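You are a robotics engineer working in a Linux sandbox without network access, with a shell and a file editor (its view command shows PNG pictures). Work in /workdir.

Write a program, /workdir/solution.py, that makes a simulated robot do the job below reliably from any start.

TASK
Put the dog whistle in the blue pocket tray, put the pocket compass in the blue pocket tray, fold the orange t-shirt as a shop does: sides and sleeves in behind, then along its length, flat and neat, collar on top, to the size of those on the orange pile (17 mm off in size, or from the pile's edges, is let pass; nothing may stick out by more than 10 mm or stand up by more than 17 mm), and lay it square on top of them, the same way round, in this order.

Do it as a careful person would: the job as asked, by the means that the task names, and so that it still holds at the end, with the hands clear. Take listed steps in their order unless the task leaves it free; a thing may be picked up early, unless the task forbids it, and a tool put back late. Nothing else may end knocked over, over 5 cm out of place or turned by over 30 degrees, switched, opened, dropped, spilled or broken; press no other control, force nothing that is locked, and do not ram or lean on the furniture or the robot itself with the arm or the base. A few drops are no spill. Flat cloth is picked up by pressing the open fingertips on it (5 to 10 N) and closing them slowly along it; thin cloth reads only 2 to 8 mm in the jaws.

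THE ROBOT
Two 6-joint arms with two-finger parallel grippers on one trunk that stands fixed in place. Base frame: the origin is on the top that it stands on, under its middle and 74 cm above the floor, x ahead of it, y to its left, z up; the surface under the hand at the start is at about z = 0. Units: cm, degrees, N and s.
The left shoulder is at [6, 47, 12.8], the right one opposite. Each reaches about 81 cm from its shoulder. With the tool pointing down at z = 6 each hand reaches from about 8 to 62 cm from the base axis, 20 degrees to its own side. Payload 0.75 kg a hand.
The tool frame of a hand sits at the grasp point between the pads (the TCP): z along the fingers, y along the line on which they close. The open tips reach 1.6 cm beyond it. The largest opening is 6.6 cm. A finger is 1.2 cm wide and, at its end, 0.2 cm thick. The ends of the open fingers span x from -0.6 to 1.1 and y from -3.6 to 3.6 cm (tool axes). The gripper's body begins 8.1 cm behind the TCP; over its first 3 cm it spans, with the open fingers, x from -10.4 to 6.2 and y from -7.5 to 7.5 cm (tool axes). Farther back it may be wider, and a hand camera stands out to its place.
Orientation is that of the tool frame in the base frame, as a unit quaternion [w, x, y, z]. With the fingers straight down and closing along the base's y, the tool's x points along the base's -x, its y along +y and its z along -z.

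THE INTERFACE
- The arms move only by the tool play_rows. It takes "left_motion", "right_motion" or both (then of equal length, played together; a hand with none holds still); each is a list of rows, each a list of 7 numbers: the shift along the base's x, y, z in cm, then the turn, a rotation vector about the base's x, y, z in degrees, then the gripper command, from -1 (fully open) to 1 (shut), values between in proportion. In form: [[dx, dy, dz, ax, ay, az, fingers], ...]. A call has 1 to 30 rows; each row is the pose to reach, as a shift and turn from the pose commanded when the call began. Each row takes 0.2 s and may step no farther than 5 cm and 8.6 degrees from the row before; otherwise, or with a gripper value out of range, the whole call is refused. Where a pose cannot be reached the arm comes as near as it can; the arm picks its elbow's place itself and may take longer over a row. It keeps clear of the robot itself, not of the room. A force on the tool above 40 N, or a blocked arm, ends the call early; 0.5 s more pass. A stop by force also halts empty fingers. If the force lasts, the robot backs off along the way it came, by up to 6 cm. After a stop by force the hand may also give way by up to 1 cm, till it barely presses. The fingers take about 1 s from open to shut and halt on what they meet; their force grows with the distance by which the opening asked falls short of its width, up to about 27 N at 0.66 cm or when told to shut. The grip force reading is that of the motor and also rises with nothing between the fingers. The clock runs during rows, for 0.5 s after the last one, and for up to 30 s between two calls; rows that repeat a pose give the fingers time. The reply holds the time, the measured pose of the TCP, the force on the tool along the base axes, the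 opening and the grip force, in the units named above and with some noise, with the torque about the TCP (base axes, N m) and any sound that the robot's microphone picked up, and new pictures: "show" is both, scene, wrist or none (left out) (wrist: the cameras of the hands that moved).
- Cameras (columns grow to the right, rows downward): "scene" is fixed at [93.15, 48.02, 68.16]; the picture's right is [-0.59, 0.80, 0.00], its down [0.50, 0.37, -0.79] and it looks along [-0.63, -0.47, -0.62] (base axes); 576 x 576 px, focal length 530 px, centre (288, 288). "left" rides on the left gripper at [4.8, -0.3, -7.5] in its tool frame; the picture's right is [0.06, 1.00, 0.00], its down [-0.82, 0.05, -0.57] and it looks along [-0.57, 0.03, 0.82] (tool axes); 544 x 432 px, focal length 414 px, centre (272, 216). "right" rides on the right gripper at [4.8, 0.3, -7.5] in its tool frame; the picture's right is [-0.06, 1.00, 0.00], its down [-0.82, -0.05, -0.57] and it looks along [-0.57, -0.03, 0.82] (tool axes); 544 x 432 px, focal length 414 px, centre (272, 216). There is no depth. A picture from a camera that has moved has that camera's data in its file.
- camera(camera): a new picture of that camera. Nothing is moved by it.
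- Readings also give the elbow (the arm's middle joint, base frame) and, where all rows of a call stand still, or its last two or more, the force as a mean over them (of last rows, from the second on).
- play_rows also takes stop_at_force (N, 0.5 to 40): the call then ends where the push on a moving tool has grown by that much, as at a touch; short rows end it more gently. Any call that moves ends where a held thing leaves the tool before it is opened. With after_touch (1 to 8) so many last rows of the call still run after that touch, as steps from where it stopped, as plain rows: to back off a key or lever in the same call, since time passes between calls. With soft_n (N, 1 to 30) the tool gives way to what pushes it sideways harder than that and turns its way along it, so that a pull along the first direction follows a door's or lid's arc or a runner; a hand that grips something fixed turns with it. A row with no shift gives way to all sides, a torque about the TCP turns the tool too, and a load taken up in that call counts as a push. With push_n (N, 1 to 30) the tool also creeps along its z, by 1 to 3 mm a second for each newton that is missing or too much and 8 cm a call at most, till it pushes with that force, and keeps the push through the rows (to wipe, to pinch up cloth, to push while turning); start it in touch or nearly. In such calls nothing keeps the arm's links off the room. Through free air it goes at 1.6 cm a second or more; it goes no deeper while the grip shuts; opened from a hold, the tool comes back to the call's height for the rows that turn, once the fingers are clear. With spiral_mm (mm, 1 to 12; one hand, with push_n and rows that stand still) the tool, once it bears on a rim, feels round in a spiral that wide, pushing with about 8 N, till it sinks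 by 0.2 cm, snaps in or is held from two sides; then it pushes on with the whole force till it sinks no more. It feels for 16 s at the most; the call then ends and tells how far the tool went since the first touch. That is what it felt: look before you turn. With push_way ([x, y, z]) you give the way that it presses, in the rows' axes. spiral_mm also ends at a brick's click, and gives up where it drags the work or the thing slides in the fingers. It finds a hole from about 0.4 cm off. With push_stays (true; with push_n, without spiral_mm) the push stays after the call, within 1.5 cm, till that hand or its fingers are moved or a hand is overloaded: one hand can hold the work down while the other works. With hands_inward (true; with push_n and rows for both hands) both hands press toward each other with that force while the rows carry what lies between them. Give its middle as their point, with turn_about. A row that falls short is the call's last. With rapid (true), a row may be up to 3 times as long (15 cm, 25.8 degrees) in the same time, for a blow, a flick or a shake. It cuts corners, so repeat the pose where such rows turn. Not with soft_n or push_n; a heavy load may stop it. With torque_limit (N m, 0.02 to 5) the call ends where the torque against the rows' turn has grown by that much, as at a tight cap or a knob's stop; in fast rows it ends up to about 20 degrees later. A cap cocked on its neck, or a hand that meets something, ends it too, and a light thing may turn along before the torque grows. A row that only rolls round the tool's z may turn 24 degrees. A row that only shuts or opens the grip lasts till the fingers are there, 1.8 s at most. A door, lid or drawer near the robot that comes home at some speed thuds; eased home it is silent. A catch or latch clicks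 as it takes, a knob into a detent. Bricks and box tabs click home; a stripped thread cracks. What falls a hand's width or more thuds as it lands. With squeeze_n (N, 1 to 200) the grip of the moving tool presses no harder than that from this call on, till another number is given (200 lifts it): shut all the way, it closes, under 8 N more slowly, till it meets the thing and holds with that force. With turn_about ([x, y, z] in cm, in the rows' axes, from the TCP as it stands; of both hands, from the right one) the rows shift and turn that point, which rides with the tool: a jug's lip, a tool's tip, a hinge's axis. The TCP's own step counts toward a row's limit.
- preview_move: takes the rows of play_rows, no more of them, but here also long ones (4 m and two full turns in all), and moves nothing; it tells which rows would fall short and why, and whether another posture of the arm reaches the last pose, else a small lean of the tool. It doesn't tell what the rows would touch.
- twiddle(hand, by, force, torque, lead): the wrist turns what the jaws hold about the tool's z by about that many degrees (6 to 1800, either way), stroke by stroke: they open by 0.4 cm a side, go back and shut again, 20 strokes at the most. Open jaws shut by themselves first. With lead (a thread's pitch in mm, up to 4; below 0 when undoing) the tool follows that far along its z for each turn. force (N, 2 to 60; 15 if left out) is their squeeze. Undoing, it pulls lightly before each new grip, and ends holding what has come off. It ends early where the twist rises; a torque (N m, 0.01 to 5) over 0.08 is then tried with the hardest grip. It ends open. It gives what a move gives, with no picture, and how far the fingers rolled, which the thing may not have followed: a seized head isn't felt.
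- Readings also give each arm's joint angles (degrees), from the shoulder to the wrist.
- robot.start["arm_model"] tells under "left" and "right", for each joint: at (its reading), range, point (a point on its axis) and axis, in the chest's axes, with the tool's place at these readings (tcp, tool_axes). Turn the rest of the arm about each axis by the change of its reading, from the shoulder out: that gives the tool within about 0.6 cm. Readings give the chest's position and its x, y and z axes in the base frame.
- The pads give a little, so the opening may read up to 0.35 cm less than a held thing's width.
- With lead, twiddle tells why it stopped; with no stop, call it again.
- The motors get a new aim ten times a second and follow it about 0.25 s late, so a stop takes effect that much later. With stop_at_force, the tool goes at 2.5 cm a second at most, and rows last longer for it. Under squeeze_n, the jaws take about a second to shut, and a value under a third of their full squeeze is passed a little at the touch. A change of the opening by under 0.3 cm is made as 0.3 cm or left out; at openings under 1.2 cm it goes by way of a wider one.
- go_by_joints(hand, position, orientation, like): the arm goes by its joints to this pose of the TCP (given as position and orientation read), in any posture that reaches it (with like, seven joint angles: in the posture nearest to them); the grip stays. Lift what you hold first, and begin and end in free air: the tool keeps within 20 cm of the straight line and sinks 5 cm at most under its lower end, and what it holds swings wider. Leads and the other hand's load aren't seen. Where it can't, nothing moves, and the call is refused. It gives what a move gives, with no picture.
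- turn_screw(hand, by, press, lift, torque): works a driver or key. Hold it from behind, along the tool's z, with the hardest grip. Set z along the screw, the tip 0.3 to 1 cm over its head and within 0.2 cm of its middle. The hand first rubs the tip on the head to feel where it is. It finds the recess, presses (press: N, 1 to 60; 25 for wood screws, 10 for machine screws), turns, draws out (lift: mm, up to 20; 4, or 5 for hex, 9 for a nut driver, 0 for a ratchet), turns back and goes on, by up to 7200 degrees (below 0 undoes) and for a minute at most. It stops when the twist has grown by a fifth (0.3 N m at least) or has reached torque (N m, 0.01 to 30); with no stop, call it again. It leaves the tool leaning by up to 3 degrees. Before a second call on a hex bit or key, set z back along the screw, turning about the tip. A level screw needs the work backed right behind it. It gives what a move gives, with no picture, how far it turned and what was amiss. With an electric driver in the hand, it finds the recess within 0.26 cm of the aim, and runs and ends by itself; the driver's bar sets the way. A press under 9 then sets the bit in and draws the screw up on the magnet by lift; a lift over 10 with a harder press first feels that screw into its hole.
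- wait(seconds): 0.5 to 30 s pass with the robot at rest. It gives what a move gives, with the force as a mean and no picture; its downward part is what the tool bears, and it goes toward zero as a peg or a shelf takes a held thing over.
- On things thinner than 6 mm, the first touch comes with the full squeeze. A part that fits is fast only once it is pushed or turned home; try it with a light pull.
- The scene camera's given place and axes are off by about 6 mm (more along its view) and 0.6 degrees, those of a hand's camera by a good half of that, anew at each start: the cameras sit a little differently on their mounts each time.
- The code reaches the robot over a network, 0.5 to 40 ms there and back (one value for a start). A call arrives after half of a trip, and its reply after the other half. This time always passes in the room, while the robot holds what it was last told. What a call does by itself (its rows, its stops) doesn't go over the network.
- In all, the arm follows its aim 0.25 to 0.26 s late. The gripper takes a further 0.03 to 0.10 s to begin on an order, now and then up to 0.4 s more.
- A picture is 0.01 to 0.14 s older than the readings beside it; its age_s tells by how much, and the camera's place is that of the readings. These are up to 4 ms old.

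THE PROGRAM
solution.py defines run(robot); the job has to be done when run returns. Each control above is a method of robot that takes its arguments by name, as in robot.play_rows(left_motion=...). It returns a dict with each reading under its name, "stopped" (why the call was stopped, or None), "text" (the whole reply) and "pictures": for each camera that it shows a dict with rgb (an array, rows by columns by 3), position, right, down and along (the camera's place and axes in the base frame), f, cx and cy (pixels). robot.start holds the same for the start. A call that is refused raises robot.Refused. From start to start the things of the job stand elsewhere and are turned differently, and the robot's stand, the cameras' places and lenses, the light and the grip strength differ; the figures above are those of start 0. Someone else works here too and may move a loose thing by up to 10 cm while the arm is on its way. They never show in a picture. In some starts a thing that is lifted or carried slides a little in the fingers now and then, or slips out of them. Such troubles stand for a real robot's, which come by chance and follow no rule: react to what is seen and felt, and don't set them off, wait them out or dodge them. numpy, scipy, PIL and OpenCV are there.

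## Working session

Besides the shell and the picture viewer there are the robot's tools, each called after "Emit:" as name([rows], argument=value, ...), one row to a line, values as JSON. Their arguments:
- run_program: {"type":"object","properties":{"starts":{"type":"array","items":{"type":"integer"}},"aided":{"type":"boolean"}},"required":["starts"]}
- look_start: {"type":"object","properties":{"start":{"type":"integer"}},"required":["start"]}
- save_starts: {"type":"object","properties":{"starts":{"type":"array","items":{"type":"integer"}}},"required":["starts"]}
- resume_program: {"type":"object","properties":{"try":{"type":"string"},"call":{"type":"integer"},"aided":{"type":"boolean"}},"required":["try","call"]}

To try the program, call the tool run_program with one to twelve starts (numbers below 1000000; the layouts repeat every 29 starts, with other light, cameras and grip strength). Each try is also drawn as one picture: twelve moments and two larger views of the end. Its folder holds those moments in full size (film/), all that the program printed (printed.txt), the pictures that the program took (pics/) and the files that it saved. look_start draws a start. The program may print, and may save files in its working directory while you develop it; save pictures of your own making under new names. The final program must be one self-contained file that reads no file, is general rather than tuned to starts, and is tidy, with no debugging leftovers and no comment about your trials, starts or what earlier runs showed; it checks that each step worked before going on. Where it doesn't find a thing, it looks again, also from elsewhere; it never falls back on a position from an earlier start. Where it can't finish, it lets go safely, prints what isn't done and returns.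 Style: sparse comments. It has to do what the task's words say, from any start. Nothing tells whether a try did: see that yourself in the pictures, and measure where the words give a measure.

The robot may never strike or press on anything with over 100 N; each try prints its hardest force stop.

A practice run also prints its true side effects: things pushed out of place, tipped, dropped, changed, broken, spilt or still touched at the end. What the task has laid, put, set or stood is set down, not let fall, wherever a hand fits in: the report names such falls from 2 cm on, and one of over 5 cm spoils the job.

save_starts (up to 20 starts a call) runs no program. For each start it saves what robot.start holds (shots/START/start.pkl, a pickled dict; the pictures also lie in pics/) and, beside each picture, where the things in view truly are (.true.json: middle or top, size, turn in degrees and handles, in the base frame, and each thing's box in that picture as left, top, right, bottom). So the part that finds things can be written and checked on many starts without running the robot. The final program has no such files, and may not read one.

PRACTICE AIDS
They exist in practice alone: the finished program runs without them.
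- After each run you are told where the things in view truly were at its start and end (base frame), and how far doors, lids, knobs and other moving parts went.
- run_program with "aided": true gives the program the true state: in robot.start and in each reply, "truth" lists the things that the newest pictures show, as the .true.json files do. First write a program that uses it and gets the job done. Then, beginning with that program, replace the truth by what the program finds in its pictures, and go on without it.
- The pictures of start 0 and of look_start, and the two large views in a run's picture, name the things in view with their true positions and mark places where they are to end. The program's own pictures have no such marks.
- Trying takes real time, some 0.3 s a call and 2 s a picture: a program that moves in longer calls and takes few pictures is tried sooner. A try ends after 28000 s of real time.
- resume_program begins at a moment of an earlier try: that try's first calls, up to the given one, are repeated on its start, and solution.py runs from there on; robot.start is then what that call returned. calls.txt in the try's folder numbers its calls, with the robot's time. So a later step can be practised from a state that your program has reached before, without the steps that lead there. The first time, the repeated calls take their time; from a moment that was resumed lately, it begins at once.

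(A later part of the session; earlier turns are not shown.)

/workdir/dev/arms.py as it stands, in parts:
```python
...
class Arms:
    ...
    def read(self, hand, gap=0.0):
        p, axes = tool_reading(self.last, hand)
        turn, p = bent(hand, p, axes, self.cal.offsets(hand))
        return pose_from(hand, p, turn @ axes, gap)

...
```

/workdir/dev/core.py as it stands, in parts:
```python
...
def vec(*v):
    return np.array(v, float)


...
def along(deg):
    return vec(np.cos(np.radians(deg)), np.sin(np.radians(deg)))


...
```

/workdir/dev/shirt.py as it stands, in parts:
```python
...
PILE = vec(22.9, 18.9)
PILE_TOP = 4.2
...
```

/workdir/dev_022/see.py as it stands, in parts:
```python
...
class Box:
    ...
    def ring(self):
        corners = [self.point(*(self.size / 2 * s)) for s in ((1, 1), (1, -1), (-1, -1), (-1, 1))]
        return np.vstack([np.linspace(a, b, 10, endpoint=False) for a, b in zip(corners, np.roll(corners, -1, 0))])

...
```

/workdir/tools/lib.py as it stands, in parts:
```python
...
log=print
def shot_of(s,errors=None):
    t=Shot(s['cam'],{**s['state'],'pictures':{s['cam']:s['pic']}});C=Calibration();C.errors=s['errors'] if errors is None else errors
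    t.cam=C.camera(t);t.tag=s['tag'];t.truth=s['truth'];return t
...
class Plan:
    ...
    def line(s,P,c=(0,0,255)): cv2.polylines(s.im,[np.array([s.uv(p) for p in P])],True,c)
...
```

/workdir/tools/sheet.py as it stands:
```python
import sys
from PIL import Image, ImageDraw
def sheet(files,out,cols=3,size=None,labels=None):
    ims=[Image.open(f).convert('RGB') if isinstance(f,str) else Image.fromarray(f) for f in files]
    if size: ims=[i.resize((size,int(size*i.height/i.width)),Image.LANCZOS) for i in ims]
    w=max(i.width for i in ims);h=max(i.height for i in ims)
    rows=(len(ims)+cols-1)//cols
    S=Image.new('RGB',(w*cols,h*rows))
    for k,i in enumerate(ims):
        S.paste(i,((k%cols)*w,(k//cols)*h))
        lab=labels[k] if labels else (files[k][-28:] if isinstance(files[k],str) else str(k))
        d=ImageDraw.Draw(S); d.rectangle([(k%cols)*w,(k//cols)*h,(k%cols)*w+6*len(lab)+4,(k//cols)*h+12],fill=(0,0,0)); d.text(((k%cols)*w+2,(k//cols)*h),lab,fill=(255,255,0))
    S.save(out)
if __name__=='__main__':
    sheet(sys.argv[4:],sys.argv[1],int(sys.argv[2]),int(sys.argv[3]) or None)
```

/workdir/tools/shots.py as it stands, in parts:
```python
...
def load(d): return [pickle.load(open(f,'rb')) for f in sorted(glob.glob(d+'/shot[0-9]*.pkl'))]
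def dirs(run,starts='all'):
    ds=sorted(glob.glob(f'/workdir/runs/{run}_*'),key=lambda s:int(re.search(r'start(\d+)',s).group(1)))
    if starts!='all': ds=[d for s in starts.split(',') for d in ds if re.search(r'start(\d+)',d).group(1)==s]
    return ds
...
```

```bash
cd /workdir; cat tools/flat.sh; cat tools/steps.sh; W=150 tools/flat.sh 024 7,28,19 2>/dev/null || W=150 tools/flat.sh 024 "7 28 19"
```

```text
#!/bin/bash
for k in ${2//,/ }; do echo "== $k"; grep -E '^\* ' /workdir/runs/$1_start$k/log.txt | grep -E 'shake_out|lay_by|fetch|look_over|  lie|fold_|as_strip.*Box|as_packet.*Box|misfit|lay_on|take_off|smooth' | sed -E 's/ +/ /g; s/\[ /[/g; s/^\* //; s/Grip|Box|Sheet| -> None|t=[0-9.]+ look_over .*-> |lie Lie//g; s/hem ([0-9.]+) .*/h\1/; s/match /m/; s/\[22.9 18.9\]//g; s/(fold_[a-z]+|as_strip|as_packet|lay_on_pile) \(area [0-9]+ ink [0-9]+\)/\1/; s/t=[0-9.]+ as_/as_/' | paste -sd' ' | sed -E 's/ t=([0-9]+)\.[0-9] (shake|lay|fetch|fold|take|smooth)/\n\1 \2/g' | cut -c1-${W:-170}; done
#!/bin/bash
# steps.sh RUN STARTS(comma) [regex]
for k in ${2//,/ }; do echo "== $k"; grep -E '^\* |STOP|Traceback|Error' /workdir/runs/$1_start$k/log.txt | grep -E "${3:-.}" | sed -E 's/ +/ /g; s/\[ /[/g; s/^\* //; s/Grip|Box|Sheet| -> None//g; s/\[22.9 18.9\]//g' | cut -c1-${W:-130}; done
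== 7
(area 356 ink 0) ([30.1 21.1] 16) m0.32 h0.00
139 shake_out ([49.1 32.4]) (area 1384 ink 18) ([7.6 12.2] -1) m0.64 h1.00
195 lay_by_hem Lie([56.3 4.5] 180) {([50.1 26.4]) ([50.5 -4.4])} (area 1361 ink 0) ([54.8 4.5] 180) m0.71 h1.00
233 fold_right Lie([54.8 4.5] 180) (area 1065 ink 0) ([54.5 3. ] 181) m0.47 h0.64
266 fold_left Lie([54.5 1.6] 179) (area 696 ink 0) ([54.6 -6.3] 184) m0.30 h0.49 as_strip -> ([32.9 0.4] 179 [43.4 17.3])
300 fold_length ([32.9 0.4] 179 [43.4 17.3]) (area 357 ink 0) ([76.3 -3. ] 187) m0.39 h0.53 as_packet -> ([43.5 0.2] -173 [21.8 17.3])
364 lay_on_pile ([43.5 0.2] -173 [21.8 17.3]) ([19.4 -2.9] -13 ) t=388.1 misfit ([19.4 -2.9] -13 ) -> 0.7
== 28
(area 350 ink 0) ([20.5 8.4] 350) m0.30 h0.00
131 shake_out ([42.4 10. ]) (area 821 ink 0) ([37. 22.5] 224) m0.47 h0.15
191 lay_by_cuffs {([17.9 32.7]) ([46. -3.7])} (area 1045 ink 7) ([3.7 9.4] 5) m0.55 h0.99
226 lay_by_hem Lie([56.3 1.5] 180) {([44.4 27.7]) ([47.6 -2.8])} (area 1367 ink 0) ([56. 3.3] 183) m0.72 h1.00
261 fold_right Lie([56. 3.3] 183) (area 1050 ink 0) ([56.6 4.6] 186) m0.38 h0.36
292 fold_left Lie([56.1 3. ] 183) (area 741 ink 0) ([39.6 35.9] 271) m0.29 h0.72 as_strip -> ([34.6 1.5] -179 [44.2 17.5])
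322 fold_length ([34.6 1.5] -179 [44.2 17.5]) (area 366 ink 0) ([78.4 -4.6] 182) m0.40 h0.54 as_packet -> ([45.6 1.4] -178 [21.2 17.8])
376 lay_on_pile ([45.6 1.4] -178 [21.2 17.8]) ([21.6 -0.2] 2 ) t=400.1 misfit ([21.6 -0.2] 2 ) -> 1.4
== 19
(area 354 ink 0) ([22.9 23.4] 5) m0.29 h0.00
150 shake_out ([43.7 30.6]) (area 769 ink 0) ([33.3 19.7] 215) m0.34 h0.00
218 lay_by_cuffs {([19.7 33.2]) ([37.6 -7.5])} (area 555 ink 0) ([61.5 9.3] 177) m0.25 h0.62
251 shake_out ([20.7 37.5]) (area 1075 ink 0) ([7.9 12.8] -3) m0.59 h1.00
304 lay_by_hem Lie([56.3 8. ] 180) {([50.8 26.8]) ([50.7 -4.5])} (area 1380 ink 0) ([57. 9.2] 181) m0.68 h1.00
335 fold_right Lie([57. 9.2] 181) (area 1053 ink 0) ([56.1 3.5] 182) m0.44 h0.65
369 fold_left Lie([56.1 2.8] 181) (area 729 ink 0) ([30.2 -32.2] 95) m0.29 h0.79 as_strip -> ([33.5 3. ] -179 [44. 17.3])
401 fold_length ([33.5 3. ] -179 [44. 17.3]) (area 365 ink 0) ([76. 13.4] 187) m0.39 h0.55 as_packet -> ([44.4 2.7] -176 [20.8 18.5])
452 lay_on_pile ([44.4 2.7] -176 [20.8 18.5]) ([20.7 -0. ] 13 ) t=476.2 misfit ([20.7 -0. ] 13 ) -> 1.7
```

```bash
cd /workdir; W=160 tools/flat.sh 024 2,4,6,12,13
```

```text
== 2
(area 349 ink 0) ([25.7 29.5] 355) m0.31 h0.00
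220 shake_out ([47.8 33.1]) (area 849 ink 0) ([36.9 23.4] 226) m0.39 h0.19
288 lay_by_cuffs {([18.9 34.4]) ([46.3 -2.8])} (area 1067 ink 0) ([5.8 9. ] 362) m0.58 h1.00
319 lay_by_hem Lie([56.3 1.5] 180) {([48. 25.3]) ([49.5 -4.8])} (area 1426 ink 0) ([55.8 1.3] 179) m0.76 h0.96
351 fold_right Lie([55.8 1.3] 179) (area 1114 ink 0) ([55.9 2.1] 181) m0.47 h0.63
384 fold_left Lie([56.1 1.7] 180) (area 703 ink 0) ([54.2 7.8] 180) m0.31 h0.54 as_strip -> ([32.6 0.9] -178 [43.7 18. ])
416 fold_length ([32.6 0.9] -178 [43.7 18. ]) (area 371 ink 0) ([77.1 -0.4] 189) m0.40 h0.54 as_packet -> ([43.9 1. ] -172 [21. 18.9])
471 lay_on_pile ([43.9 1. ] -172 [21. 18.9]) ([20.8 -2.8] 0 ) t=494.9 misfit ([20.8 -2.8] 0 ) -> 2.4
507 take_off (area 285 ink 5) ([39.7 18.2] 71) m0.30 h0.00
562 shake_out ([32.3 24.3]) (area 999 ink 0) ([1.4 3.7] 15) m0.39 h0.68
619 shake_out ([45.7 -0.7]) (area 820 ink 0) ([10.1 25.5] 284) m0.31 h0.43
671 shake_out ([13.5 25.1]) (area 796 ink 0) ([10.6 -15. ] 66) m0.34 h0.73
726 lay_by_hem Lie([56.3 1.5] 180) {([15.2 29.2]) ([41.4 17. ])} FAILED the cloth is out of reach (area 789 ink 0) ([10.5 -14.9] 66) m0.35 h0.74
744 lay_by_hem Lie([56.3 1.5] 180) {([15.7 29.7]) ([41.5 17.2])} FAILED the cloth is out of reach (area 790 ink 0) ([10.5 -14.9] 66) m0.35 h0.74
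763 lay_by_hem Lie([56.3 1.5] 180) {([15.7 29.8]) ([41.4 17. ])} FAILED the cloth is out of reach (area 789 ink 0) ([10.5 -14.9] 66) m0.35 h0.74
781 shake_out ([15.2 29.4]) (area 786 ink 0) ([7.7 -13.1] 59) m0.29 h0.59
834 lay_by_hem Lie([56.3 1.5] 180) {([14.1 28.3]) ([40.9 16.4])} FAILED the cloth is out of reach (area 788 ink 0) ([7.7 -13.2] 59) m0.29 h0.59
852 lay_by_hem Lie([56.3 1.5] 180) {([14.3 28.5]) ([40.9 16.7])} FAILED the cloth is out of reach (area 787 ink 0) ([7.6 -13.1] 59) m0.29 h0.59
870 lay_by_hem Lie([56.3 1.5] 180) {([14.3 28.4]) ([40.8 16.6])} FAILED the cloth is out of reach (area 787 ink 0) ([7.7 -13.2] 59) m0.30 h0.61
888 shake_out ([14.2 28.5]) (area 765 ink 0) ([7.8 -13.5] 59) m0.29 h0.55
943 shake_out ([14.1 28.3]) (area 772 ink 0) ([8.4 -11.8] 58) m0.29 h0.56
993 shake_out ([14.3 28.7]) (area 731 ink 0) ([7.5 -10.7] 57) m0.29 h0.56
== 4
(area 355 ink 0) ([28.2 11.1] 6) m0.31 h0.00
151 shake_out ([49. 18.4]) (area 616 ink 15) ([12.8 12. ] -3) m0.27 h0.00
218 shake_out ([19.4 34. ]) (area 968 ink 17) ([0.3 8.6] 353) m0.45 h0.99
270 lay_by_hem Lie([56.3 1.5] 180) {([43.8 18.3]) ([41. -11.3])} (area 1416 ink 0) ([56. 3.2] 183) m0.79 h0.78
305 fold_right Lie([56. 3.2] 183) (area 1039 ink 0) ([55.8 1.5] 180) m0.41 h0.51
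338 fold_left Lie([55.7 2. ] 181) (area 704 ink 0) ([41.7 -32.8] 96) m0.31 h0.79 as_strip -> ([33. 1.3] -175 [44.1 17.1])
371 fold_length ([33. 1.3] -175 [44.1 17.1]) (area 358 ink 0) ([75.8 -2.6] 184) m0.38 h0.54 as_packet -> ([43.3 2.5] -174 [22.1 17.6])
443 lay_on_pile ([43.3 2.5] -174 [22.1 17.6]) ([18.7 0.3] -5 ) t=468.2 misfit ([18.7 0.3] -5 ) -> 4.8
481 take_off (area 250 ink 6) ([26.5 53.2] 331) m0.20 h0.00
568 shake_out ([26.8 25.4]) (area 897 ink 13) ([30. 25.7] 236) m0.44 h0.21
628 shake_out ([43.9 1.5]) (area 1070 ink 0) ([42.8 23.5] 220) m0.60 h0.25
682 lay_by_cuffs {([17.9 33.8]) ([50. -2.3])} (area 1094 ink 0) ([6.7 9.4] -1) m0.58 h1.00
715 lay_by_hem Lie([56.3 1.5] 180) {([49.3 24.3]) ([49.6 -6.4])} (area 1384 ink 0) ([55.8 1.9] 180) m0.69 h1.00
748 fold_right Lie([55.8 1.9] 180) (area 1055 ink 0) ([55.9 2.9] 183) m0.41 h0.46
778 fold_left Lie([55.5 1.9] 181) (area 750 ink 0) ([30. 35.7] 267) m0.29 h0.78 as_strip -> ([34.3 1.1] 178 [44.1 18. ])
812 fold_length ([34.3 1.1] 178 [44.1 18. ]) (area 371 ink 0) ([77.4 -6.5] 179) m0.39 h0.54 as_packet -> ([45.1 0.7] 180 [21.7 18. ])
869 lay_on_pile ([45.1 0.7] 180 [21.7 18. ]) ([21.1 0.3] -6 ) t=894.2 misfit ([21.1 0.3] -6 ) -> 1.9
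== 6
(area 359 ink 0) ([79. 45.7] 205) m0.31 h0.38
135 shake_out ([50.7 29.8]) (area 871 ink 0) ([39.9 25.6] 221) m0.52 h0.21
196 lay_by_cuffs {([20.2 36.1]) ([45.9 -0.9])} (area 1062 ink 0) ([5.7 11.1] -1) m0.58 h1.00
226 lay_by_hem Lie([56.3 11.5] 180) {([48.5 26.1]) ([48.5 -4.6])} (area 1358 ink 1) ([56. 9.5] 177) m0.73 h1.00
260 fold_right Lie([56. 9.5] 177) (area 1091 ink 0) ([55.6 4.4] 183) m0.47 h0.64
293 fold_left Lie([56.1 1.9] 179) (area 763 ink 0) ([55.8 7.8] 178) m0.31 h0.54 as_strip -> ([34.1 2.1] 178 [43.7 18. ])
327 fold_length ([34.1 2.1] 178 [43.7 18. ]) (area 372 ink 0) ([76.9 -7.4] 175) m0.41 h0.55 as_packet -> ([45.3 2.1] 178 [21.8 18.5])
412 lay_on_pile ([45.3 2.1] 178 [21.8 18.5]) ([21.8 3.7] -15 ) t=437.4 misfit ([21.8 3.7] -15 ) -> 5.3
450 take_off (area 278 ink 9) ([-4.4 43.2] 3) m0.19 h0.50
501 shake_out ([38.1 44.2]) (area 679 ink 0) ([29.6 1. ] 137) m0.29 h0.00
562 shake_out ([23.2 38.1]) (area 766 ink 0) ([31.2 -3.4] 135) m0.31 h0.00
615 shake_out ([19.7 36. ]) (area 754 ink 4) ([5.1 -8.9] 53) m0.32 h0.55
666 lay_by_hem Lie([56.3 11.5] 180) {([39.2 19.3]) ([29.7 -11.3])} (area 1230 ink 2) ([40.1 -9.4] 106) m0.46 h0.39
705 shake_out ([12.6 -4.9]) (area 1296 ink 0) ([7.6 12.5] -1) m0.61 h1.00
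755 lay_by_hem Lie([56.3 11.5] 180) {([50.5 27.2]) ([50.2 -3.5])} (area 1359 ink 24) ([56. 9.5] 178) m0.69 h1.00
785 shake_out ([49.7 29.6]) (area 782 ink 16) ([-3.4 7.5] 346) m0.38 h0.91
845 lay_by_hem Lie([56.3 11.5] 180) {([41.9 12.1]) ([33.5 -17.4])} (area 1376 ink 20) ([54.8 9.4] 179) m0.67 h0.84
877 shake_out ([43.7 -14.5]) (area 1036 ink 0) ([4. 12.1] 1) m0.55 h1.00
929 lay_by_hem Lie([56.3 11.5] 180) {([46.7 27.8]) ([46.5 -3. ])} (area 1434 ink 2) ([55.8 9.8] 177) m0.75 h1.00
962 fold_right Lie([55.8 9.8] 177) (area 1138 ink 0) ([55.4 2.6] 180) m0.53 h0.65
991 fold_left Lie([55.2 1.6] 179) (area 702 ink 0) ([27. 36.5] 271) m0.29 h0.77 as_strip -> ([33.4 1.8] 179 [43.8 16.7])
1019 fold_length ([33.4 1.8] 179 [43.8 16.7]) (area 369 ink 0) ([76.9 -3.1] 184) m0.40 h0.54 as_packet -> ([44.3 1.4] -177 [21.7 18.7])
1094 lay_on_pile ([44.3 1.4] -177 [21.7 18.7]) ([19.1 0.6] 1 ) FAILED a hand has no cloth in it (area 366 ink 0) ([76.3 -11.5] 166) m0.39 h0.52 as_packet -> ([4
1120 lay_on_pile ([46.7 3.1] 162 [21.5 18.9]) ([19.1 0.6] 1 ) t=1145.3 misfit ([19.1 0.6] 1 ) -> 3.6
== 12
(area 355 ink 0) ([21.3 21.7] 3) m0.33 h0.00
127 shake_out ([42.4 27.9]) (area 1072 ink 0) ([7.4 12.2] -3) m0.63 h1.00
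193 lay_by_hem Lie([54.5 11.5] 180) {([50.7 25.9]) ([49.9 -5.4])} (area 1421 ink 0) ([54. 11.3] 181) m0.76 h1.00
223 fold_right Lie([54. 11.3] 181) (area 1132 ink 0) ([53.4 3.2] 182) m0.51 h0.66
253 fold_left Lie([53.3 2.3] 181) FAILED the cloth is out of reach (area 1117 ink 0) ([53.3 3. ] 182) m0.52 h0.66
274 fold_left Lie([53.3 2.5] 181) FAILED the cloth is out of reach (area 1116 ink 0) ([53.3 3. ] 182) m0.53 h0.66
296 fold_left Lie([53.3 2.5] 181) FAILED the cloth is out of reach (area 1116 ink 0) ([53.3 2.9] 182) m0.52 h0.65
318 shake_out ([40.1 27. ]) (area 1033 ink 0) ([60.5 8.7] 178) m0.54 h0.72
380 lay_by_hem Lie([54.5 11.5] 180) {([46.4 24.7]) ([46.4 -5.9])} (area 1379 ink 0) ([54. 12.3] 181) m0.60 h1.00
411 lay_by_hem Lie([54.5 11.5] 180) {([11. 26.3]) ([11.9 -4.4])} (area 1404 ink 0) ([54.1 12.2] 180) m0.62 h1.00
446 fold_right Lie([54.1 12.2] 180) (area 1087 ink 0) ([53.6 4.5] 183) m0.39 h0.65
475 fold_left Lie([53.7 2.7] 181) FAILED the cloth is out of reach (area 1073 ink 0) ([53.6 4.2] 183) m0.40 h0.64
496 fold_left Lie([53.6 2.8] 181) FAILED the cloth is out of reach (area 1072 ink 0) ([53.6 4.2] 183) m0.41 h0.65
518 fold_left Lie([53.6 2.9] 181) FAILED the cloth is out of reach (area 1073 ink 0) ([53.6 4.2] 183) m0.41 h0.65
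539 shake_out ([45.3 23.2]) (area 932 ink 0) ([37.8 27.4] 228) m0.56 h0.30
596 lay_by_cuffs {([18.1 33.6]) ([48.5 2.2])} (area 1029 ink 0) ([60.5 11.3] 179) m0.58 h0.80
626 lay_by_hem Lie([54.5 11.5] 180) {([48.2 26.4]) ([47.2 -4.3])} (area 1406 ink 0) ([53.6 13. ] 183) m0.72 h0.85
657 fold_right Lie([53.6 13. ] 183) (area 1077 ink 0) ([52.4 3. ] 180) m0.39 h0.66
691 fold_left Lie([52.5 2.6] 180) FAILED the cloth is out of reach (area 1056 ink 0) ([52.5 2.5] 180) m0.38 h0.66
712 fold_left Lie([52.5 2.7] 181) FAILED the cloth is out of reach (area 1056 ink 0) ([52.5 2.5] 180) m0.38 h0.66
733 fold_left Lie([52.5 2.7] 181) FAILED the cloth is out of reach (area 1057 ink 0) ([52.5 2.6] 180) m0.38 h0.66
753 shake_out ([44.9 23.2]) (area 930 ink 0) ([38.3 27.6] 224) m0.52 h0.27
807 lay_by_cuffs {([20.7 36.9]) ([46.9 1.7])} (area 1052 ink 0) ([59.2 12.5] 185) m0.55 h0.79
838 lay_by_hem Lie([54.5 11.5] 180) {([45.7 26.5]) ([49.2 -4.1])} (area 1402 ink 0) ([54.1 12.3] 180) m0.64 h1.00
868 fold_right Lie([54.1 12.3] 180) (area 1082 ink 0) ([53.5 3.5] 182) m0.37 h0.64
895 fold_left Lie([53.2 2. ] 180) FAILED the cloth is out of reach (area 1073 ink 0) ([53.4 3.1] 182) m0.37 h0.64
916 fold_left Lie([53.4 2.3] 181) (area 715 ink 0) ([40.1 -32.8] 97) m0.33 h0.76 as_strip -> ([31.1 0.6] -171 [44.3 18. ])
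947 fold_length ([31.1 0.6] -171 [44.3 18. ]) (area 378 ink 0) ([75.3 9.1] 203) m0.39 h0.56
974 shake_out ([47.2 14.9]) (area 1061 ink 22) ([18.4 -7.5] 71) m0.46 h0.39
== 13
(area 362 ink 0) ([17.3 19.9] 12) m0.34 h0.00
122 shake_out ([37.2 29.7]) (area 1443 ink 18) ([5.4 12.9] 358) m0.68 h0.54
188 lay_by_hem Lie([54.5 3. ] 180) {([46.7 27.6]) ([47.5 -3.5])} FAILED a hand has no cloth in it (area 1434 ink 22) ([4.8 12. ] -0) m0.92 h0.57
217 lay_by_hem Lie([54.5 3. ] 180) {([47.4 27. ]) ([47.4 -3.6])} (area 1196 ink 1) ([54.5 2.8] 180) m0.67 h1.00
250 fold_right Lie([54.5 2.8] 180) (area 938 ink 0) ([53.5 0.6] 178) m0.40 h0.66
280 fold_left Lie([53.5 1.3] 179) (area 659 ink 0) ([27.6 36.4] 268) m0.34 h0.79 as_strip -> ([32.7 1.9] 179 [44.3 17.5])
313 fold_length ([32.7 1.9] 179 [44.3 17.5]) (area 251 ink 0) ([77.7 7.6] 179) m0.30 h0.57 as_packet -> ([45.2 1.8] 175 [21.6 18.5])
363 lay_on_pile ([45.2 1.8] 175 [21.6 18.5]) ([20.1 3.5] -2 ) t=387.6 misfit ([20.1 3.5] -2 ) -> 2.0
400 take_off (area 266 ink 14) ([64.8 37.8] 196) m0.20 h0.29
453 shake_out ([38.4 32.1]) FAILED the cloth is out of reach (area 334 ink 5) ([26.9 57.5] 216) m0.23 h0.00
508 shake_out ([30.9 30.1]) (area 1056 ink 20) ([35.5 25.2] 225) m0.50 h0.14
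557 shake_out ([43.8 -0.7]) (area 998 ink 0) ([34.7 28.6] 228) m0.54 h0.29
614 lay_by_cuffs {([15.1 37.8]) ([45. 2.7])} (area 1135 ink 0) ([57.1 12.4] 181) m0.61 h0.78
643 lay_by_hem Lie([54.5 3. ] 180) {([45.4 27.4]) ([46.7 -3.4])} (area 1225 ink 6) ([54.3 6.1] 184) m0.67 h0.99
678 fold_right Lie([54.3 6.1] 184) (area 967 ink 0) ([53.7 1.4] 179) m0.41 h0.68
704 fold_left Lie([53.7 1.1] 180) (area 654 ink 0) ([53.1 -7.4] 180) m0.33 h0.53 as_strip -> ([32.2 0.2] 179 [44.3 17.3])
729 fold_length ([32.2 0.2] 179 [44.3 17.3]) (area 242 ink 0) ([52.2 33.7] 267) m0.30 h0.70 as_packet -> ([45.3 -0.2] 177 [21.6 17.8])
781 lay_on_pile ([45.3 -0.2] 177 [21.6 17.8]) ([19.4 0.4] -2 ) t=805.1 misfit ([19.4 0.4] -2 ) -> 1.0
```

```bash
cd /workdir; W=160 tools/flat.sh 024 14,20,23,27
```

```text
== 14
(area 352 ink 0) ([23.7 25.1] 6) m0.32 h0.00
126 shake_out ([44.4 32.4]) (area 835 ink 0) ([40.1 28.8] 221) m0.40 h0.09
186 lay_by_cuffs {([23.6 40.9]) ([47.6 2.2])} (area 1053 ink 0) ([6.5 16.3] 0) m0.57 h1.00
214 lay_by_hem Lie([54.5 6.5] 180) {([48.6 32.1]) ([49.7 1.5])} (area 1410 ink 0) ([53.9 6.5] 180) m0.66 h0.97
246 fold_right Lie([53.9 6.5] 180) (area 1177 ink 0) ([53. 4.6] 184) m0.52 h0.65
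276 shake_out ([40.4 29.1]) (area 1017 ink 0) ([43.4 29.9] 220) m0.55 h0.26
333 lay_by_cuffs {([23.4 41.1]) ([50.8 3.7])} (area 1073 ink 0) ([8. 18.1] 354) m0.61 h1.00
361 lay_by_hem Lie([54.5 6.5] 180) {([51.7 29.4]) ([49.8 0.8])} (area 1363 ink 0) ([53.7 4.6] 178) m0.65 h0.95
391 fold_right Lie([53.7 4.6] 178) (area 1075 ink 0) ([53.1 3.6] 182) m0.47 h0.64
420 fold_left Lie([53.1 2.3] 180) FAILED the cloth is out of reach (area 1050 ink 0) ([53. 3.3] 182) m0.45 h0.63
442 fold_left Lie([53.1 2.3] 180) FAILED the cloth is out of reach (area 1053 ink 0) ([53. 3.4] 182) m0.47 h0.64
464 fold_left Lie([53.1 2.4] 180) FAILED the cloth is out of reach (area 1051 ink 0) ([53.1 3.1] 182) m0.45 h0.63
485 shake_out ([44. 24.1]) (area 999 ink 0) ([40.5 31.9] 223) m0.55 h0.34
537 lay_by_cuffs {([23.3 41.8]) ([48.9 5.8])} (area 1053 ink 0) ([6.8 21. ] 352) m0.56 h1.00
566 lay_by_hem Lie([54.5 6.5] 180) {([50.9 30.2]) ([47.5 0.1])} (area 1403 ink 0) ([53.5 7.9] 184) m0.67 h0.68
599 fold_right Lie([53.5 7.9] 184) (area 1050 ink 0) ([52.4 1.6] 178) m0.43 h0.65
629 fold_left Lie([52.4 2. ] 178) FAILED the cloth is out of reach (area 1026 ink 0) ([52.3 1.3] 177) m0.44 h0.66
649 fold_left Lie([52.3 2.2] 179) FAILED the cloth is out of reach (area 1026 ink 0) ([52.3 1.3] 177) m0.43 h0.66
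671 fold_left Lie([52.3 2.2] 179) FAILED the cloth is out of reach (area 1025 ink 0) ([52.3 1.3] 177) m0.44 h0.66
692 shake_out ([45.3 23.4]) (area 878 ink 0) ([40.2 30.9] 220) m0.51 h0.24
749 lay_by_cuffs {([23.6 42. ]) ([46.9 4.4])} (area 1057 ink 0) ([61.6 13. ] 174) m0.54 h0.81
777 lay_by_hem Lie([54.5 6.5] 180) {([50. 29.7]) ([48.3 -0.9])} (area 1343 ink 0) ([53.2 5.9] 180) m0.64 h0.90
807 fold_right Lie([53.2 5.9] 180) (area 1065 ink 0) ([52.8 2.5] 180) m0.44 h0.62
837 fold_left Lie([52.7 0.9] 177) FAILED the cloth is out of reach (area 1050 ink 0) ([52.7 2.3] 180) m0.43 h0.62
858 fold_left Lie([52.7 1.2] 178) (area 710 ink 0) ([35.8 -32.8] 91) m0.31 h0.79 as_strip -> ([30.1 2. ] -179 [43.7 17.3])
893 fold_length ([30.1 2. ] -179 [43.7 17.3]) (area 359 ink 0) ([72.8 -6.2] 178) m0.40 h0.54 as_packet -> ([40.8 2.1] 178 [21.1 18. ])
958 lay_on_pile ([40.8 2.1] 178 [21.1 18. ]) ([17. 3.2] -3 ) t=983.4 misfit ([17. 3.2] -3 ) -> 1.4
== 20
(area 357 ink 0) ([31.8 19.4] 17) m0.35 h0.00
134 shake_out ([50.8 30.8]) FAILED a hand has no cloth in it (area 470 ink 0) ([68. 19.3] 176) m0.36 h0.68
199 shake_out ([33.2 53.1]) (area 860 ink 0) ([7.5 13.8] 361) m0.61 h1.00
259 lay_by_hem Lie([54.5 6.5] 180) {([49.9 29.6]) ([50.5 -1. ])} (area 1456 ink 4) ([54.2 8.1] 184) m0.73 h0.69
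290 fold_right Lie([54.2 8.1] 184) (area 1119 ink 0) ([52.8 0.9] 177) m0.50 h0.68
320 fold_left Lie([52.9 1.5] 179) FAILED the cloth is out of reach (area 1105 ink 0) ([52.8 0.2] 174) m0.52 h0.50
341 fold_left Lie([53. 1.3] 178) FAILED the cloth is out of reach (area 1105 ink 0) ([52.9 0.5] 176) m0.51 h0.68
363 fold_left Lie([53. 1.3] 178) FAILED the cloth is out of reach (area 1104 ink 0) ([52.8 0.2] 174) m0.52 h0.49
384 shake_out ([43.4 26.4]) (area 1057 ink 0) ([45.2 27.9] 218) m0.61 h0.25
442 lay_by_cuffs {([20.7 39.4]) ([51. 2.3])} (area 1078 ink 0) ([7.3 16.3] 353) m0.58 h1.00
471 lay_by_hem Lie([54.5 6.5] 180) {([51.9 26. ]) ([48.1 -4.1])} (area 1430 ink 3) ([53.6 3.9] 177) m0.71 h0.90
502 fold_right Lie([53.6 3.9] 177) (area 1178 ink 0) ([53.6 3.7] 181) m0.50 h0.69
530 fold_left Lie([53.3 2.4] 181) FAILED the cloth is out of reach (area 1156 ink 0) ([53.6 3.3] 181) m0.50 h0.67
550 fold_left Lie([53.4 2.5] 181) (area 718 ink 0) ([37.5 -33.3] 91) m0.31 h0.78 as_strip -> ([31.5 0.9] -178 [43.5 17.8])
582 fold_length ([31.5 0.9] -178 [43.5 17.8]) (area 356 ink 0) ([75.8 -0.6] 190) m0.40 h0.54 as_packet -> ([42.6 0.9] -172 [21. 17.8])
634 lay_on_pile ([42.6 0.9] -172 [21. 17.8]) ([19.2 -3.1] 2 ) t=658.5 misfit ([19.2 -3.1] 2 ) -> 3.7
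== 23
(area 359 ink 0) ([18.6 29. ] 347) m0.31 h0.00
124 shake_out ([40.7 29.6]) (area 805 ink 0) ([60.3 14.7] 179) m0.40 h0.59
189 lay_by_cuffs {([20.6 41.5]) ([38.7 -0.5])} (area 480 ink 0) ([60.7 14.4] 179) m0.35 h0.67
219 shake_out ([21.1 41.4]) FAILED an arm was stopped (area 224 ink 0) ([29.2 0.1] 53) m0.30 h0.00
253 shake_out ([25. 4.8]) FAILED the cloth is out of reach (area 370 ink 0) ([33.2 60.3] 301) m0.39 h0.00
302 shake_out ([40.1 34.6]) (area 1237 ink 5) ([9.4 23. ] 348) m0.55 h0.98
362 lay_by_hem Lie([54.5 14. ] 180) {([53.5 30. ]) ([48.6 -0.5])} (area 1413 ink 22) ([53.9 17.1] 185) m0.71 h0.88
393 shake_out ([44.7 -8.9]) (area 1087 ink 0) ([3.4 16.8] 2) m0.53 h1.00
450 lay_by_hem Lie([54.5 14. ] 180) {([45.9 33.7]) ([46.3 2.5])} (area 1434 ink 0) ([53.8 12.5] 178) m0.72 h1.00
481 fold_right Lie([53.8 12.5] 178) (area 1157 ink 0) ([52.9 2.9] 181) m0.44 h0.66
509 fold_left Lie([52.7 1.7] 180) FAILED the cloth is out of reach (area 1136 ink 0) ([52.8 2.6] 181) m0.45 h0.66
530 fold_left Lie([52.8 2. ] 180) FAILED the cloth is out of reach (area 1137 ink 0) ([52.8 2.6] 181) m0.44 h0.66
552 fold_left Lie([52.7 1.9] 180) FAILED the cloth is out of reach (area 1136 ink 0) ([52.8 2.6] 181) m0.45 h0.66
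574 shake_out ([42.2 27.4]) (area 1107 ink 0) ([44.8 31. ] 220) m0.58 h0.29
635 lay_by_cuffs {([20.6 42.6]) ([52. 5.3])} (area 1098 ink 3) ([62.1 13. ] 175) m0.60 h0.77
665 lay_by_hem Lie([54.5 14. ] 180) {([52.2 28.2]) ([48.4 -1.6])} (area 1446 ink 0) ([54.2 13.7] 180) m0.75 h0.88
698 fold_right Lie([54.2 13.7] 180) (area 1098 ink 0) ([53.4 2. ] 179) m0.38 h0.68
729 fold_left Lie([53.3 1.4] 179) FAILED the cloth is out of reach (area 1077 ink 0) ([53.4 1.9] 179) m0.39 h0.68
750 fold_left Lie([53.4 1.7] 179) FAILED the cloth is out of reach (area 1078 ink 0) ([53.4 1.8] 178) m0.39 h0.68
771 fold_left Lie([53.4 1.7] 179) FAILED the cloth is out of reach (area 1077 ink 0) ([53.4 1.7] 178) m0.39 h0.68
793 shake_out ([46.4 23. ]) (area 1034 ink 0) ([38.7 33.5] 224) m0.51 h0.30
846 shake_out ([20.1 43.1]) (area 854 ink 0) ([38. 33.3] 225) m0.46 h0.21
900 lay_by_cuffs {([20.8 41.6]) ([46.7 7.2])} (area 1072 ink 0) ([60.5 13.6] 174) m0.59 h0.80
930 lay_by_hem Lie([54.5 14. ] 180) {([50.1 30. ]) ([47.1 -0.5])} (area 1382 ink 0) ([54.2 13.5] 179) m0.65 h1.00
967 fold_right Lie([54.2 13.5] 179) (area 1091 ink 0) ([54.1 3.4] 182) m0.39 h0.65
994 fold_left Lie([53.8 1.9] 180) (area 694 ink 0) ([26.4 -33.1] 91) m0.30 h0.79 as_strip -> ([32.4 1.8] 179 [44.3 17. ])
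1024 fold_length ([32.4 1.8] 179 [44.3 17. ]) (area 342 ink 0) ([51.3 -32.7] 94) m0.36 h0.92 as_packet -> ([43.5 1.3] -178 [21.6 17. ])
1107 lay_on_pile ([43.5 1.3] -178 [21.6 17. ]) ([18.1 0. ] 17 ) t=1132.4 misfit ([18.1 0. ] 17 ) -> 0.2
== 27
(area 358 ink 0) ([67.7 33.4] 210) m0.31 h0.38
129 shake_out ([41. 14.6]) (area 1326 ink 11) ([7.3 10.7] -0) m0.68 h1.00
192 lay_by_hem Lie([54.5 4.5] 180) {([49.9 25.4]) ([50.4 -4.3])} (area 1462 ink 0) ([54.7 4.1] 179) m0.81 h0.99
223 fold_right Lie([54.7 4.1] 179) (area 1103 ink 0) ([53.9 2.5] 179) m0.53 h0.43
261 fold_left Lie([53.9 3. ] 181) (area 670 ink 0) ([40.6 -32.8] 97) m0.32 h0.78 as_strip -> ([31. 2.2] -177 [43.7 16.4])
292 fold_length ([31. 2.2] -177 [43.7 16.4]) (area 366 ink 0) ([73.1 13.5] 187) m0.39 h0.54 as_packet -> ([41.6 2.7] -170 [20.8 19.2])
340 lay_on_pile ([41.6 2.7] -170 [20.8 19.2]) ([18. -2.4] 8 ) t=364.0 misfit ([18. -2.4] 8 ) -> 1.9
376 take_off (area 262 ink 2) ([29.5 17.9] 38) m0.23 h0.00
428 shake_out ([33.7 46.1]) (area 763 ink 0) ([59.2 12.1] 178) m0.30 h0.58
484 lay_by_cuffs {([25. 34.4]) ([18. -13.4])} (area 893 ink 0) ([39.4 -2.3] 134) m0.52 h0.21
517 lay_by_cuffs {([48.4 24.5]) ([18.3 -12.3])} (area 1062 ink 0) ([6.8 12.9] 356) m0.59 h1.00
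550 lay_by_hem Lie([54.5 4.5] 180) {([50.7 25.9]) ([48.9 -4.7])} (area 1423 ink 0) ([54.8 4.3] 179) m0.81 h1.00
581 fold_right Lie([54.8 4.3] 179) (area 1130 ink 0) ([54.1 3.1] 180) m0.52 h0.64
612 fold_left Lie([54. 2.8] 180) FAILED the cloth is out of reach (area 1114 ink 0) ([54. 3.] 180) m0.53 h0.65
631 fold_left Lie([53.9 2.4] 179) FAILED the cloth is out of reach (area 1114 ink 0) ([53.9 2.9] 180) m0.53 h0.65
653 fold_left Lie([53.8 2.3] 179) FAILED the cloth is out of reach (area 1115 ink 0) ([53.9 2.9] 180) m0.53 h0.65
675 shake_out ([43. 27.9]) (area 1033 ink 0) ([42.3 24.7] 221) m0.54 h0.29
732 lay_by_cuffs {([20.1 36.1]) ([49.9 -1.4])} (area 1097 ink 0) ([8. 13.4] 356) m0.63 h1.00
762 lay_by_hem Lie([54.5 4.5] 180) {([51.2 25.8]) ([50.5 -3.8])} (area 1415 ink 0) ([54.9 6.4] 183) m0.74 h0.76
792 fold_right Lie([54.9 6.4] 183) (area 1084 ink 0) ([53.5 2.1] 180) m0.42 h0.62
823 fold_left Lie([53.5 1.7] 180) (area 724 ink 0) ([26.9 -33.6] 93) m0.29 h0.79 as_strip -> ([31.6 1.2] -179 [44.1 17. ])
856 fold_length ([31.6 1.2] -179 [44.1 17. ]) (area 362 ink 0) ([74.3 10.4] 183) m0.39 h0.54 as_packet -> ([42.3 1.2] -179 [21.2 18. ])
915 lay_on_pile ([42.3 1.2] -179 [21.2 18. ]) ([17.9 0.9] 2 ) t=938.5 misfit ([17.9 0.9] 2 ) -> 7.2
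951 take_off (area 279 ink 3) ([51.9 34.3] 135) m0.21 h0.00
```

```bash
cd /workdir; cat tools/final.py; cat tools/lib.py; cat tools/states.py; cat tools/shots.py
```

```text
"""final.py OUT COLS RUN STARTS TAGREGEX: top view and height map of tagged stereo pairs, in the frame of the true pile (or packet)"""
exec(open('/workdir/tools/lib.py').read())
def relief_on(shots,G,px,zs,win=0.6):
    ims=[]
    for s in shots:
        g=np.log(s.rgb.astype(np.float32).mean(-1)+4);k=s.cam.f/norm(s.cam.p-at(G.mean((0,1)),4))
        ims.append((blur(g,max(.5,.1*k))-blur(g,.5*k),(~s.hidden()).astype(np.float32)))
    vol=[]
    for z in zs:
        P=[]
        for s,(b,m) in zip(shots,ims):
            u=np.clip(s.cam.pixel(G,z),-9,9999).astype(np.float32)
            a=cv2.remap(b,u[...,0],u[...,1],cv2.INTER_LINEAR);w=cv2.remap(m,u[...,0],u[...,1],cv2.INTER_LINEAR)
            P.append(np.clip(a/(np.sqrt(blur(a*a,win/px))+1e-4),-2,2)*w)
        vol.append(sum(blur(P[i]*P[j],win/px) for i in range(len(P)) for j in range(i)))
    vol=np.array(vol);return zs[vol.argmax(0)],vol.max(0)
if __name__=='__main__':
    out,cols,run,starts,tag=sys.argv[1:6];ims=[];labs=[];px=.11
    for r in run.split('+'):
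      for d in dirs(r,starts):
        S=load(d)
        for name in sorted({s['tag'] for s in S if re.search(tag,s['tag'])},key=lambda t:[s['tag'] for s in S].index(t)):
            g=[s for s in S if s['tag']==name];w=[s for s in g if s['cam']!='scene'][:3]
            T=[t for s in g for t in s['truth'] or [] if t['name']=='orange t-shirt']
            if len(w)<2: continue
            on=name not in('packet',);base=4.2*on
            if on:
                P=[t for s in g for t in s['truth'] or [] if t['name'].startswith('folded') and t['centre'][2]>2]
                box=Box(vec(*P[0]['centre'][:2]),along(P[0]['yaw']-90),PILE)
            else: box=Box(vec(*T[0]['centre'][:2]),vec(1,0),PILE)
            a,b=np.meshgrid(np.arange(16,-16,-px),np.arange(14,-14,-px),indexing='ij')
            G=box.centre+a[...,None]*box.axis+b[...,None]*left_of(box.axis)
            sh=[shot_of(s) for s in w];z,sc=relief_on(sh,G,px,np.arange(-.2,base+7,.2))
            im=[cv2.remap(s.rgb,*np.moveaxis(s.cam.pixel(G,base+1.5).astype(np.float32),-1,0),cv2.INTER_CUBIC) for s in sh[:2]]
            im=np.where((b>0)[...,None],*(im if sh[0].cam.p[1]>sh[1].cam.p[1] else im[::-1])).copy()
            c=cv2.applyColorMap(np.uint8(np.clip((z-base)/5,0,1)*255),cv2.COLORMAP_JET)[...,::-1].copy();c[sc<.2]=0
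            q=np.int32([((14-s*9.45)/px,(16-t*11.45)/px) for s,t in((1,1),(1,-1),(-1,-1),(-1,1))])
            for i in(im,c): cv2.polylines(i,[q],True,(255,255,255) if i is c else (0,0,255))
            inner=(np.abs(a)<9)&(np.abs(b)<7.5)&(sc>.2)
            ims+=[im,c];labs+=[d.split('/')[-1].replace('_start','/')+' '+name,f"top {T[0]['top_z']-base:.1f} med {np.median(z[inner])-base:.1f}" if T else '']
    contact(ims,out,int(cols),None,labs)
"""exec this to get all pieces plus helpers for saved shots"""
import sys,glob,pickle,re,os,time
sys.path.insert(0,'/workdir/tools')
for _n in 'core cal arms see things shirt cloth flat fold pile'.split():
    if os.path.exists(f'/workdir/dev/{_n}.py'): exec(open(f'/workdir/dev/{_n}.py').read())
from shots import load,dirs
from sheet import sheet as contact
np.set_printoptions(precision=1,suppress=True,linewidth=170)
log=print
def shot_of(s,errors=None):
    t=Shot(s['cam'],{**s['state'],'pictures':{s['cam']:s['pic']}});C=Calibration();C.errors=s['errors'] if errors is None else errors
    t.cam=C.camera(t);t.tag=s['tag'];t.truth=s['truth'];return t
def true_pile(s):
    T=[t for t in s['truth'] if t['name'].startswith('folded')]
    return Box(vec(*T[0]['centre'][:2]),along(T[0]['yaw']-90),vec(22.9,18.9)) if T else Box(vec(0,-90),vec(1,0),vec(1,1))
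class Plan:
    def __init__(s,shot,x=(0,64),y=(-16,48),px=6,z=.4):
        s.x,s.y,s.px=x,y,px
        G=np.stack(np.meshgrid(np.arange(x[1],x[0],-1/px),np.arange(y[1],y[0],-1/px),indexing='ij'),-1)
        u=np.clip(shot.cam.pixel(G,z),-9,9999).astype(np.float32);s.im=cv2.remap(shot.rgb,u[...,0],u[...,1],cv2.INTER_CUBIC)
    def uv(s,p): return int(round((s.y[1]-p[1])*s.px)),int(round((s.x[1]-p[0])*s.px))
    def dots(s,P,c=(0,0,255),r=0):
        for p in P: cv2.circle(s.im,s.uv(p),r,c,-1)
    def line(s,P,c=(0,0,255)): cv2.polylines(s.im,[np.array([s.uv(p) for p in P])],True,c)
    def text(s,t,p,c=(0,0,255)): cv2.putText(s.im,t,tuple(np.add(s.uv(p),(-7,4))),0,.4,c)
    def marks(s,truth):
        for t in truth or []:
            if t['name']=='orange t-shirt' and 'own_corners' in t:
                for n,p in zip(('H0','H1','S2','S3','N'),t['own_corners']+[t['neck']]): s.text(n,p)
"""states.py OUT COLS RUN STARTS TAGREGEX [px x0 x1 y0 y1]: one merged top-down view per tagged look (bundle looks are skipped)"""
exec(open('/workdir/tools/lib.py').read())
out,cols,run,starts,tag=sys.argv[1:6];px,x0,x1,y0,y1=[float(a) for a in sys.argv[6:]] or (3.6,0,62,-22,44)
ims=[];labs=[]
for r in run.split('+'):
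  for d in dirs(r,starts):
    S=load(d);groups=[];cur=[]
    for l in open(d+'/log.txt'):
        m=re.match(r'   shot (\d+)',l)
        if m: cur.append(int(m[1]))
        elif l.startswith('* t='):
            if ' look_over' in l and cur: groups.append(cur)
            cur=[]
    for g in groups:
        if not re.search(tag,S[g[-1]]['tag']): continue
        P=None
        for j in g[::-1]:
            sh=shot_of(S[j]);Q=Plan(sh,(x0,x1),(y0,y1),px)
            if P is None: P=Q;continue
            sh.rgb=np.repeat(255*np.uint8(~grown(sh.hidden(),4))[...,None],3,2);M=Plan(sh,(x0,x1),(y0,y1),px).im[...,0]>200
            P.im[M]=Q.im[M]
        P.marks(S[g[-1]]['truth']);ims.append(P.im);labs.append(f"{d.split('/')[-1].replace('_start','/')} #{g[0]} {S[g[-1]]['tag']}")
contact(ims,out,int(cols),None,labs)
"""shots.py OUT COLS SIZE RUN STARTS(comma|all) CAMS(comma|hand) TAGREGEX [idx...]  contact sheet of tagged shots"""
import sys,glob,pickle,re,numpy as np,cv2
sys.path.insert(0,'/workdir/tools')
from sheet import sheet
def load(d): return [pickle.load(open(f,'rb')) for f in sorted(glob.glob(d+'/shot[0-9]*.pkl'))]
def dirs(run,starts='all'):
    ds=sorted(glob.glob(f'/workdir/runs/{run}_*'),key=lambda s:int(re.search(r'start(\d+)',s).group(1)))
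    if starts!='all': ds=[d for s in starts.split(',') for d in ds if re.search(r'start(\d+)',d).group(1)==s]
    return ds
def proj(c,P):
    q=np.array(P,float)-c['position']; z=q@c['along']
    return np.array([c['cx']+c['f']*(q@c['right'])/z,c['cy']+c['f']*(q@c['down'])/z]).T
if __name__=='__main__':
    out,cols,size,run,starts,cams,tag=sys.argv[1:8]; idx=[int(a) for a in sys.argv[8:]]
    cams=('left','right') if cams=='hand' else cams.split(',')
    ims=[];labs=[]
    for d in dirs(run,starts):
        S=[(i,s) for i,s in enumerate(load(d)) if s['cam'] in cams and re.search(tag,s['tag'])]
        for i,s in ([S[j] for j in idx if -len(S)<=j<len(S)] if idx else S):
            im=np.ascontiguousarray(s['pic']['rgb']).copy()
            for t in s['truth'] or []:
                if t['name']=='orange t-shirt':
                    for n,p in zip(('H0','H1','S2','S3','N'),t['own_corners']+[t['neck']]):
                        u=proj(s['pic'],p); cv2.putText(im,n,tuple(np.clip(u,-999,999).astype(int)+[-8,5]),0,.45,(0,0,255))
            ims.append(im);labs.append(f"{d.split('_',1)[1]} #{i} {s['cam']} {s['tag']}")
    sheet(ims,out,int(cols),int(size) or None,labs)
```

```bash
cd /workdir; cat > tools/piled.py <<'EOF'
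"""piled.py OUT COLS RUN STARTS [px]: the top_view shot of every misfit call, with the believed pile (green) and true piles (blue)"""
exec(open('/workdir/tools/lib.py').read())
out,cols,run,starts=sys.argv[1:5];px=float(sys.argv[5]) if len(sys.argv)>5 else 7;ims=[];labs=[]
for r in run.split('+'):
  for d in dirs(r,starts):
    last=None;top=None
    for l in open(d+'/log.txt'):
        m=re.match(r'   shot (\d+) (\w+) (\w+)',l)
        if m and m[3].startswith('lay'): top=int(m[1])
        m=re.match(r'\* t=\S+ misfit Box\(\[\s*(\S+)\s+(\S+?)\s*\] (\S+) .*-> (\S+)',l)
        if m:
            s=pickle.load(open(d+f'/shot{top:03d}.pkl','rb'));sh=shot_of(s)
            b=Box(vec(float(m[1]),float(m[2])),along(float(m[3])),PILE);c=b.centre
            P=Plan(sh,(c[0]-17,c[0]+19),(c[1]-16,c[1]+16),px,PILE_TOP+1)
            P.line(b.ring(),(0,200,0))
            for t in s['truth'] or []:
                if t['name'].startswith('folded'): P.line(Box(vec(*t['centre'][:2]),along(t['yaw']-90),PILE).ring(),(0,0,255))
            T=[t for t in s['truth'] or [] if t['name']=='orange t-shirt']
            ims.append(P.im);labs.append(f"{d.split('/')[-1].replace('_start','/')} #{top} m{m[4]}"+(f" top{T[0]['top_z']-4.2:.1f}" if T else ''))
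contact(ims,out,int(cols),None,labs)
EOF
OMP_NUM_THREADS=1 python tools/piled.py view/a.png 6 024 all; ls -la view/a.png
```

```text
-rw-r--r-- 1 agent agent 1093244 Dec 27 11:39 view/a.png
```

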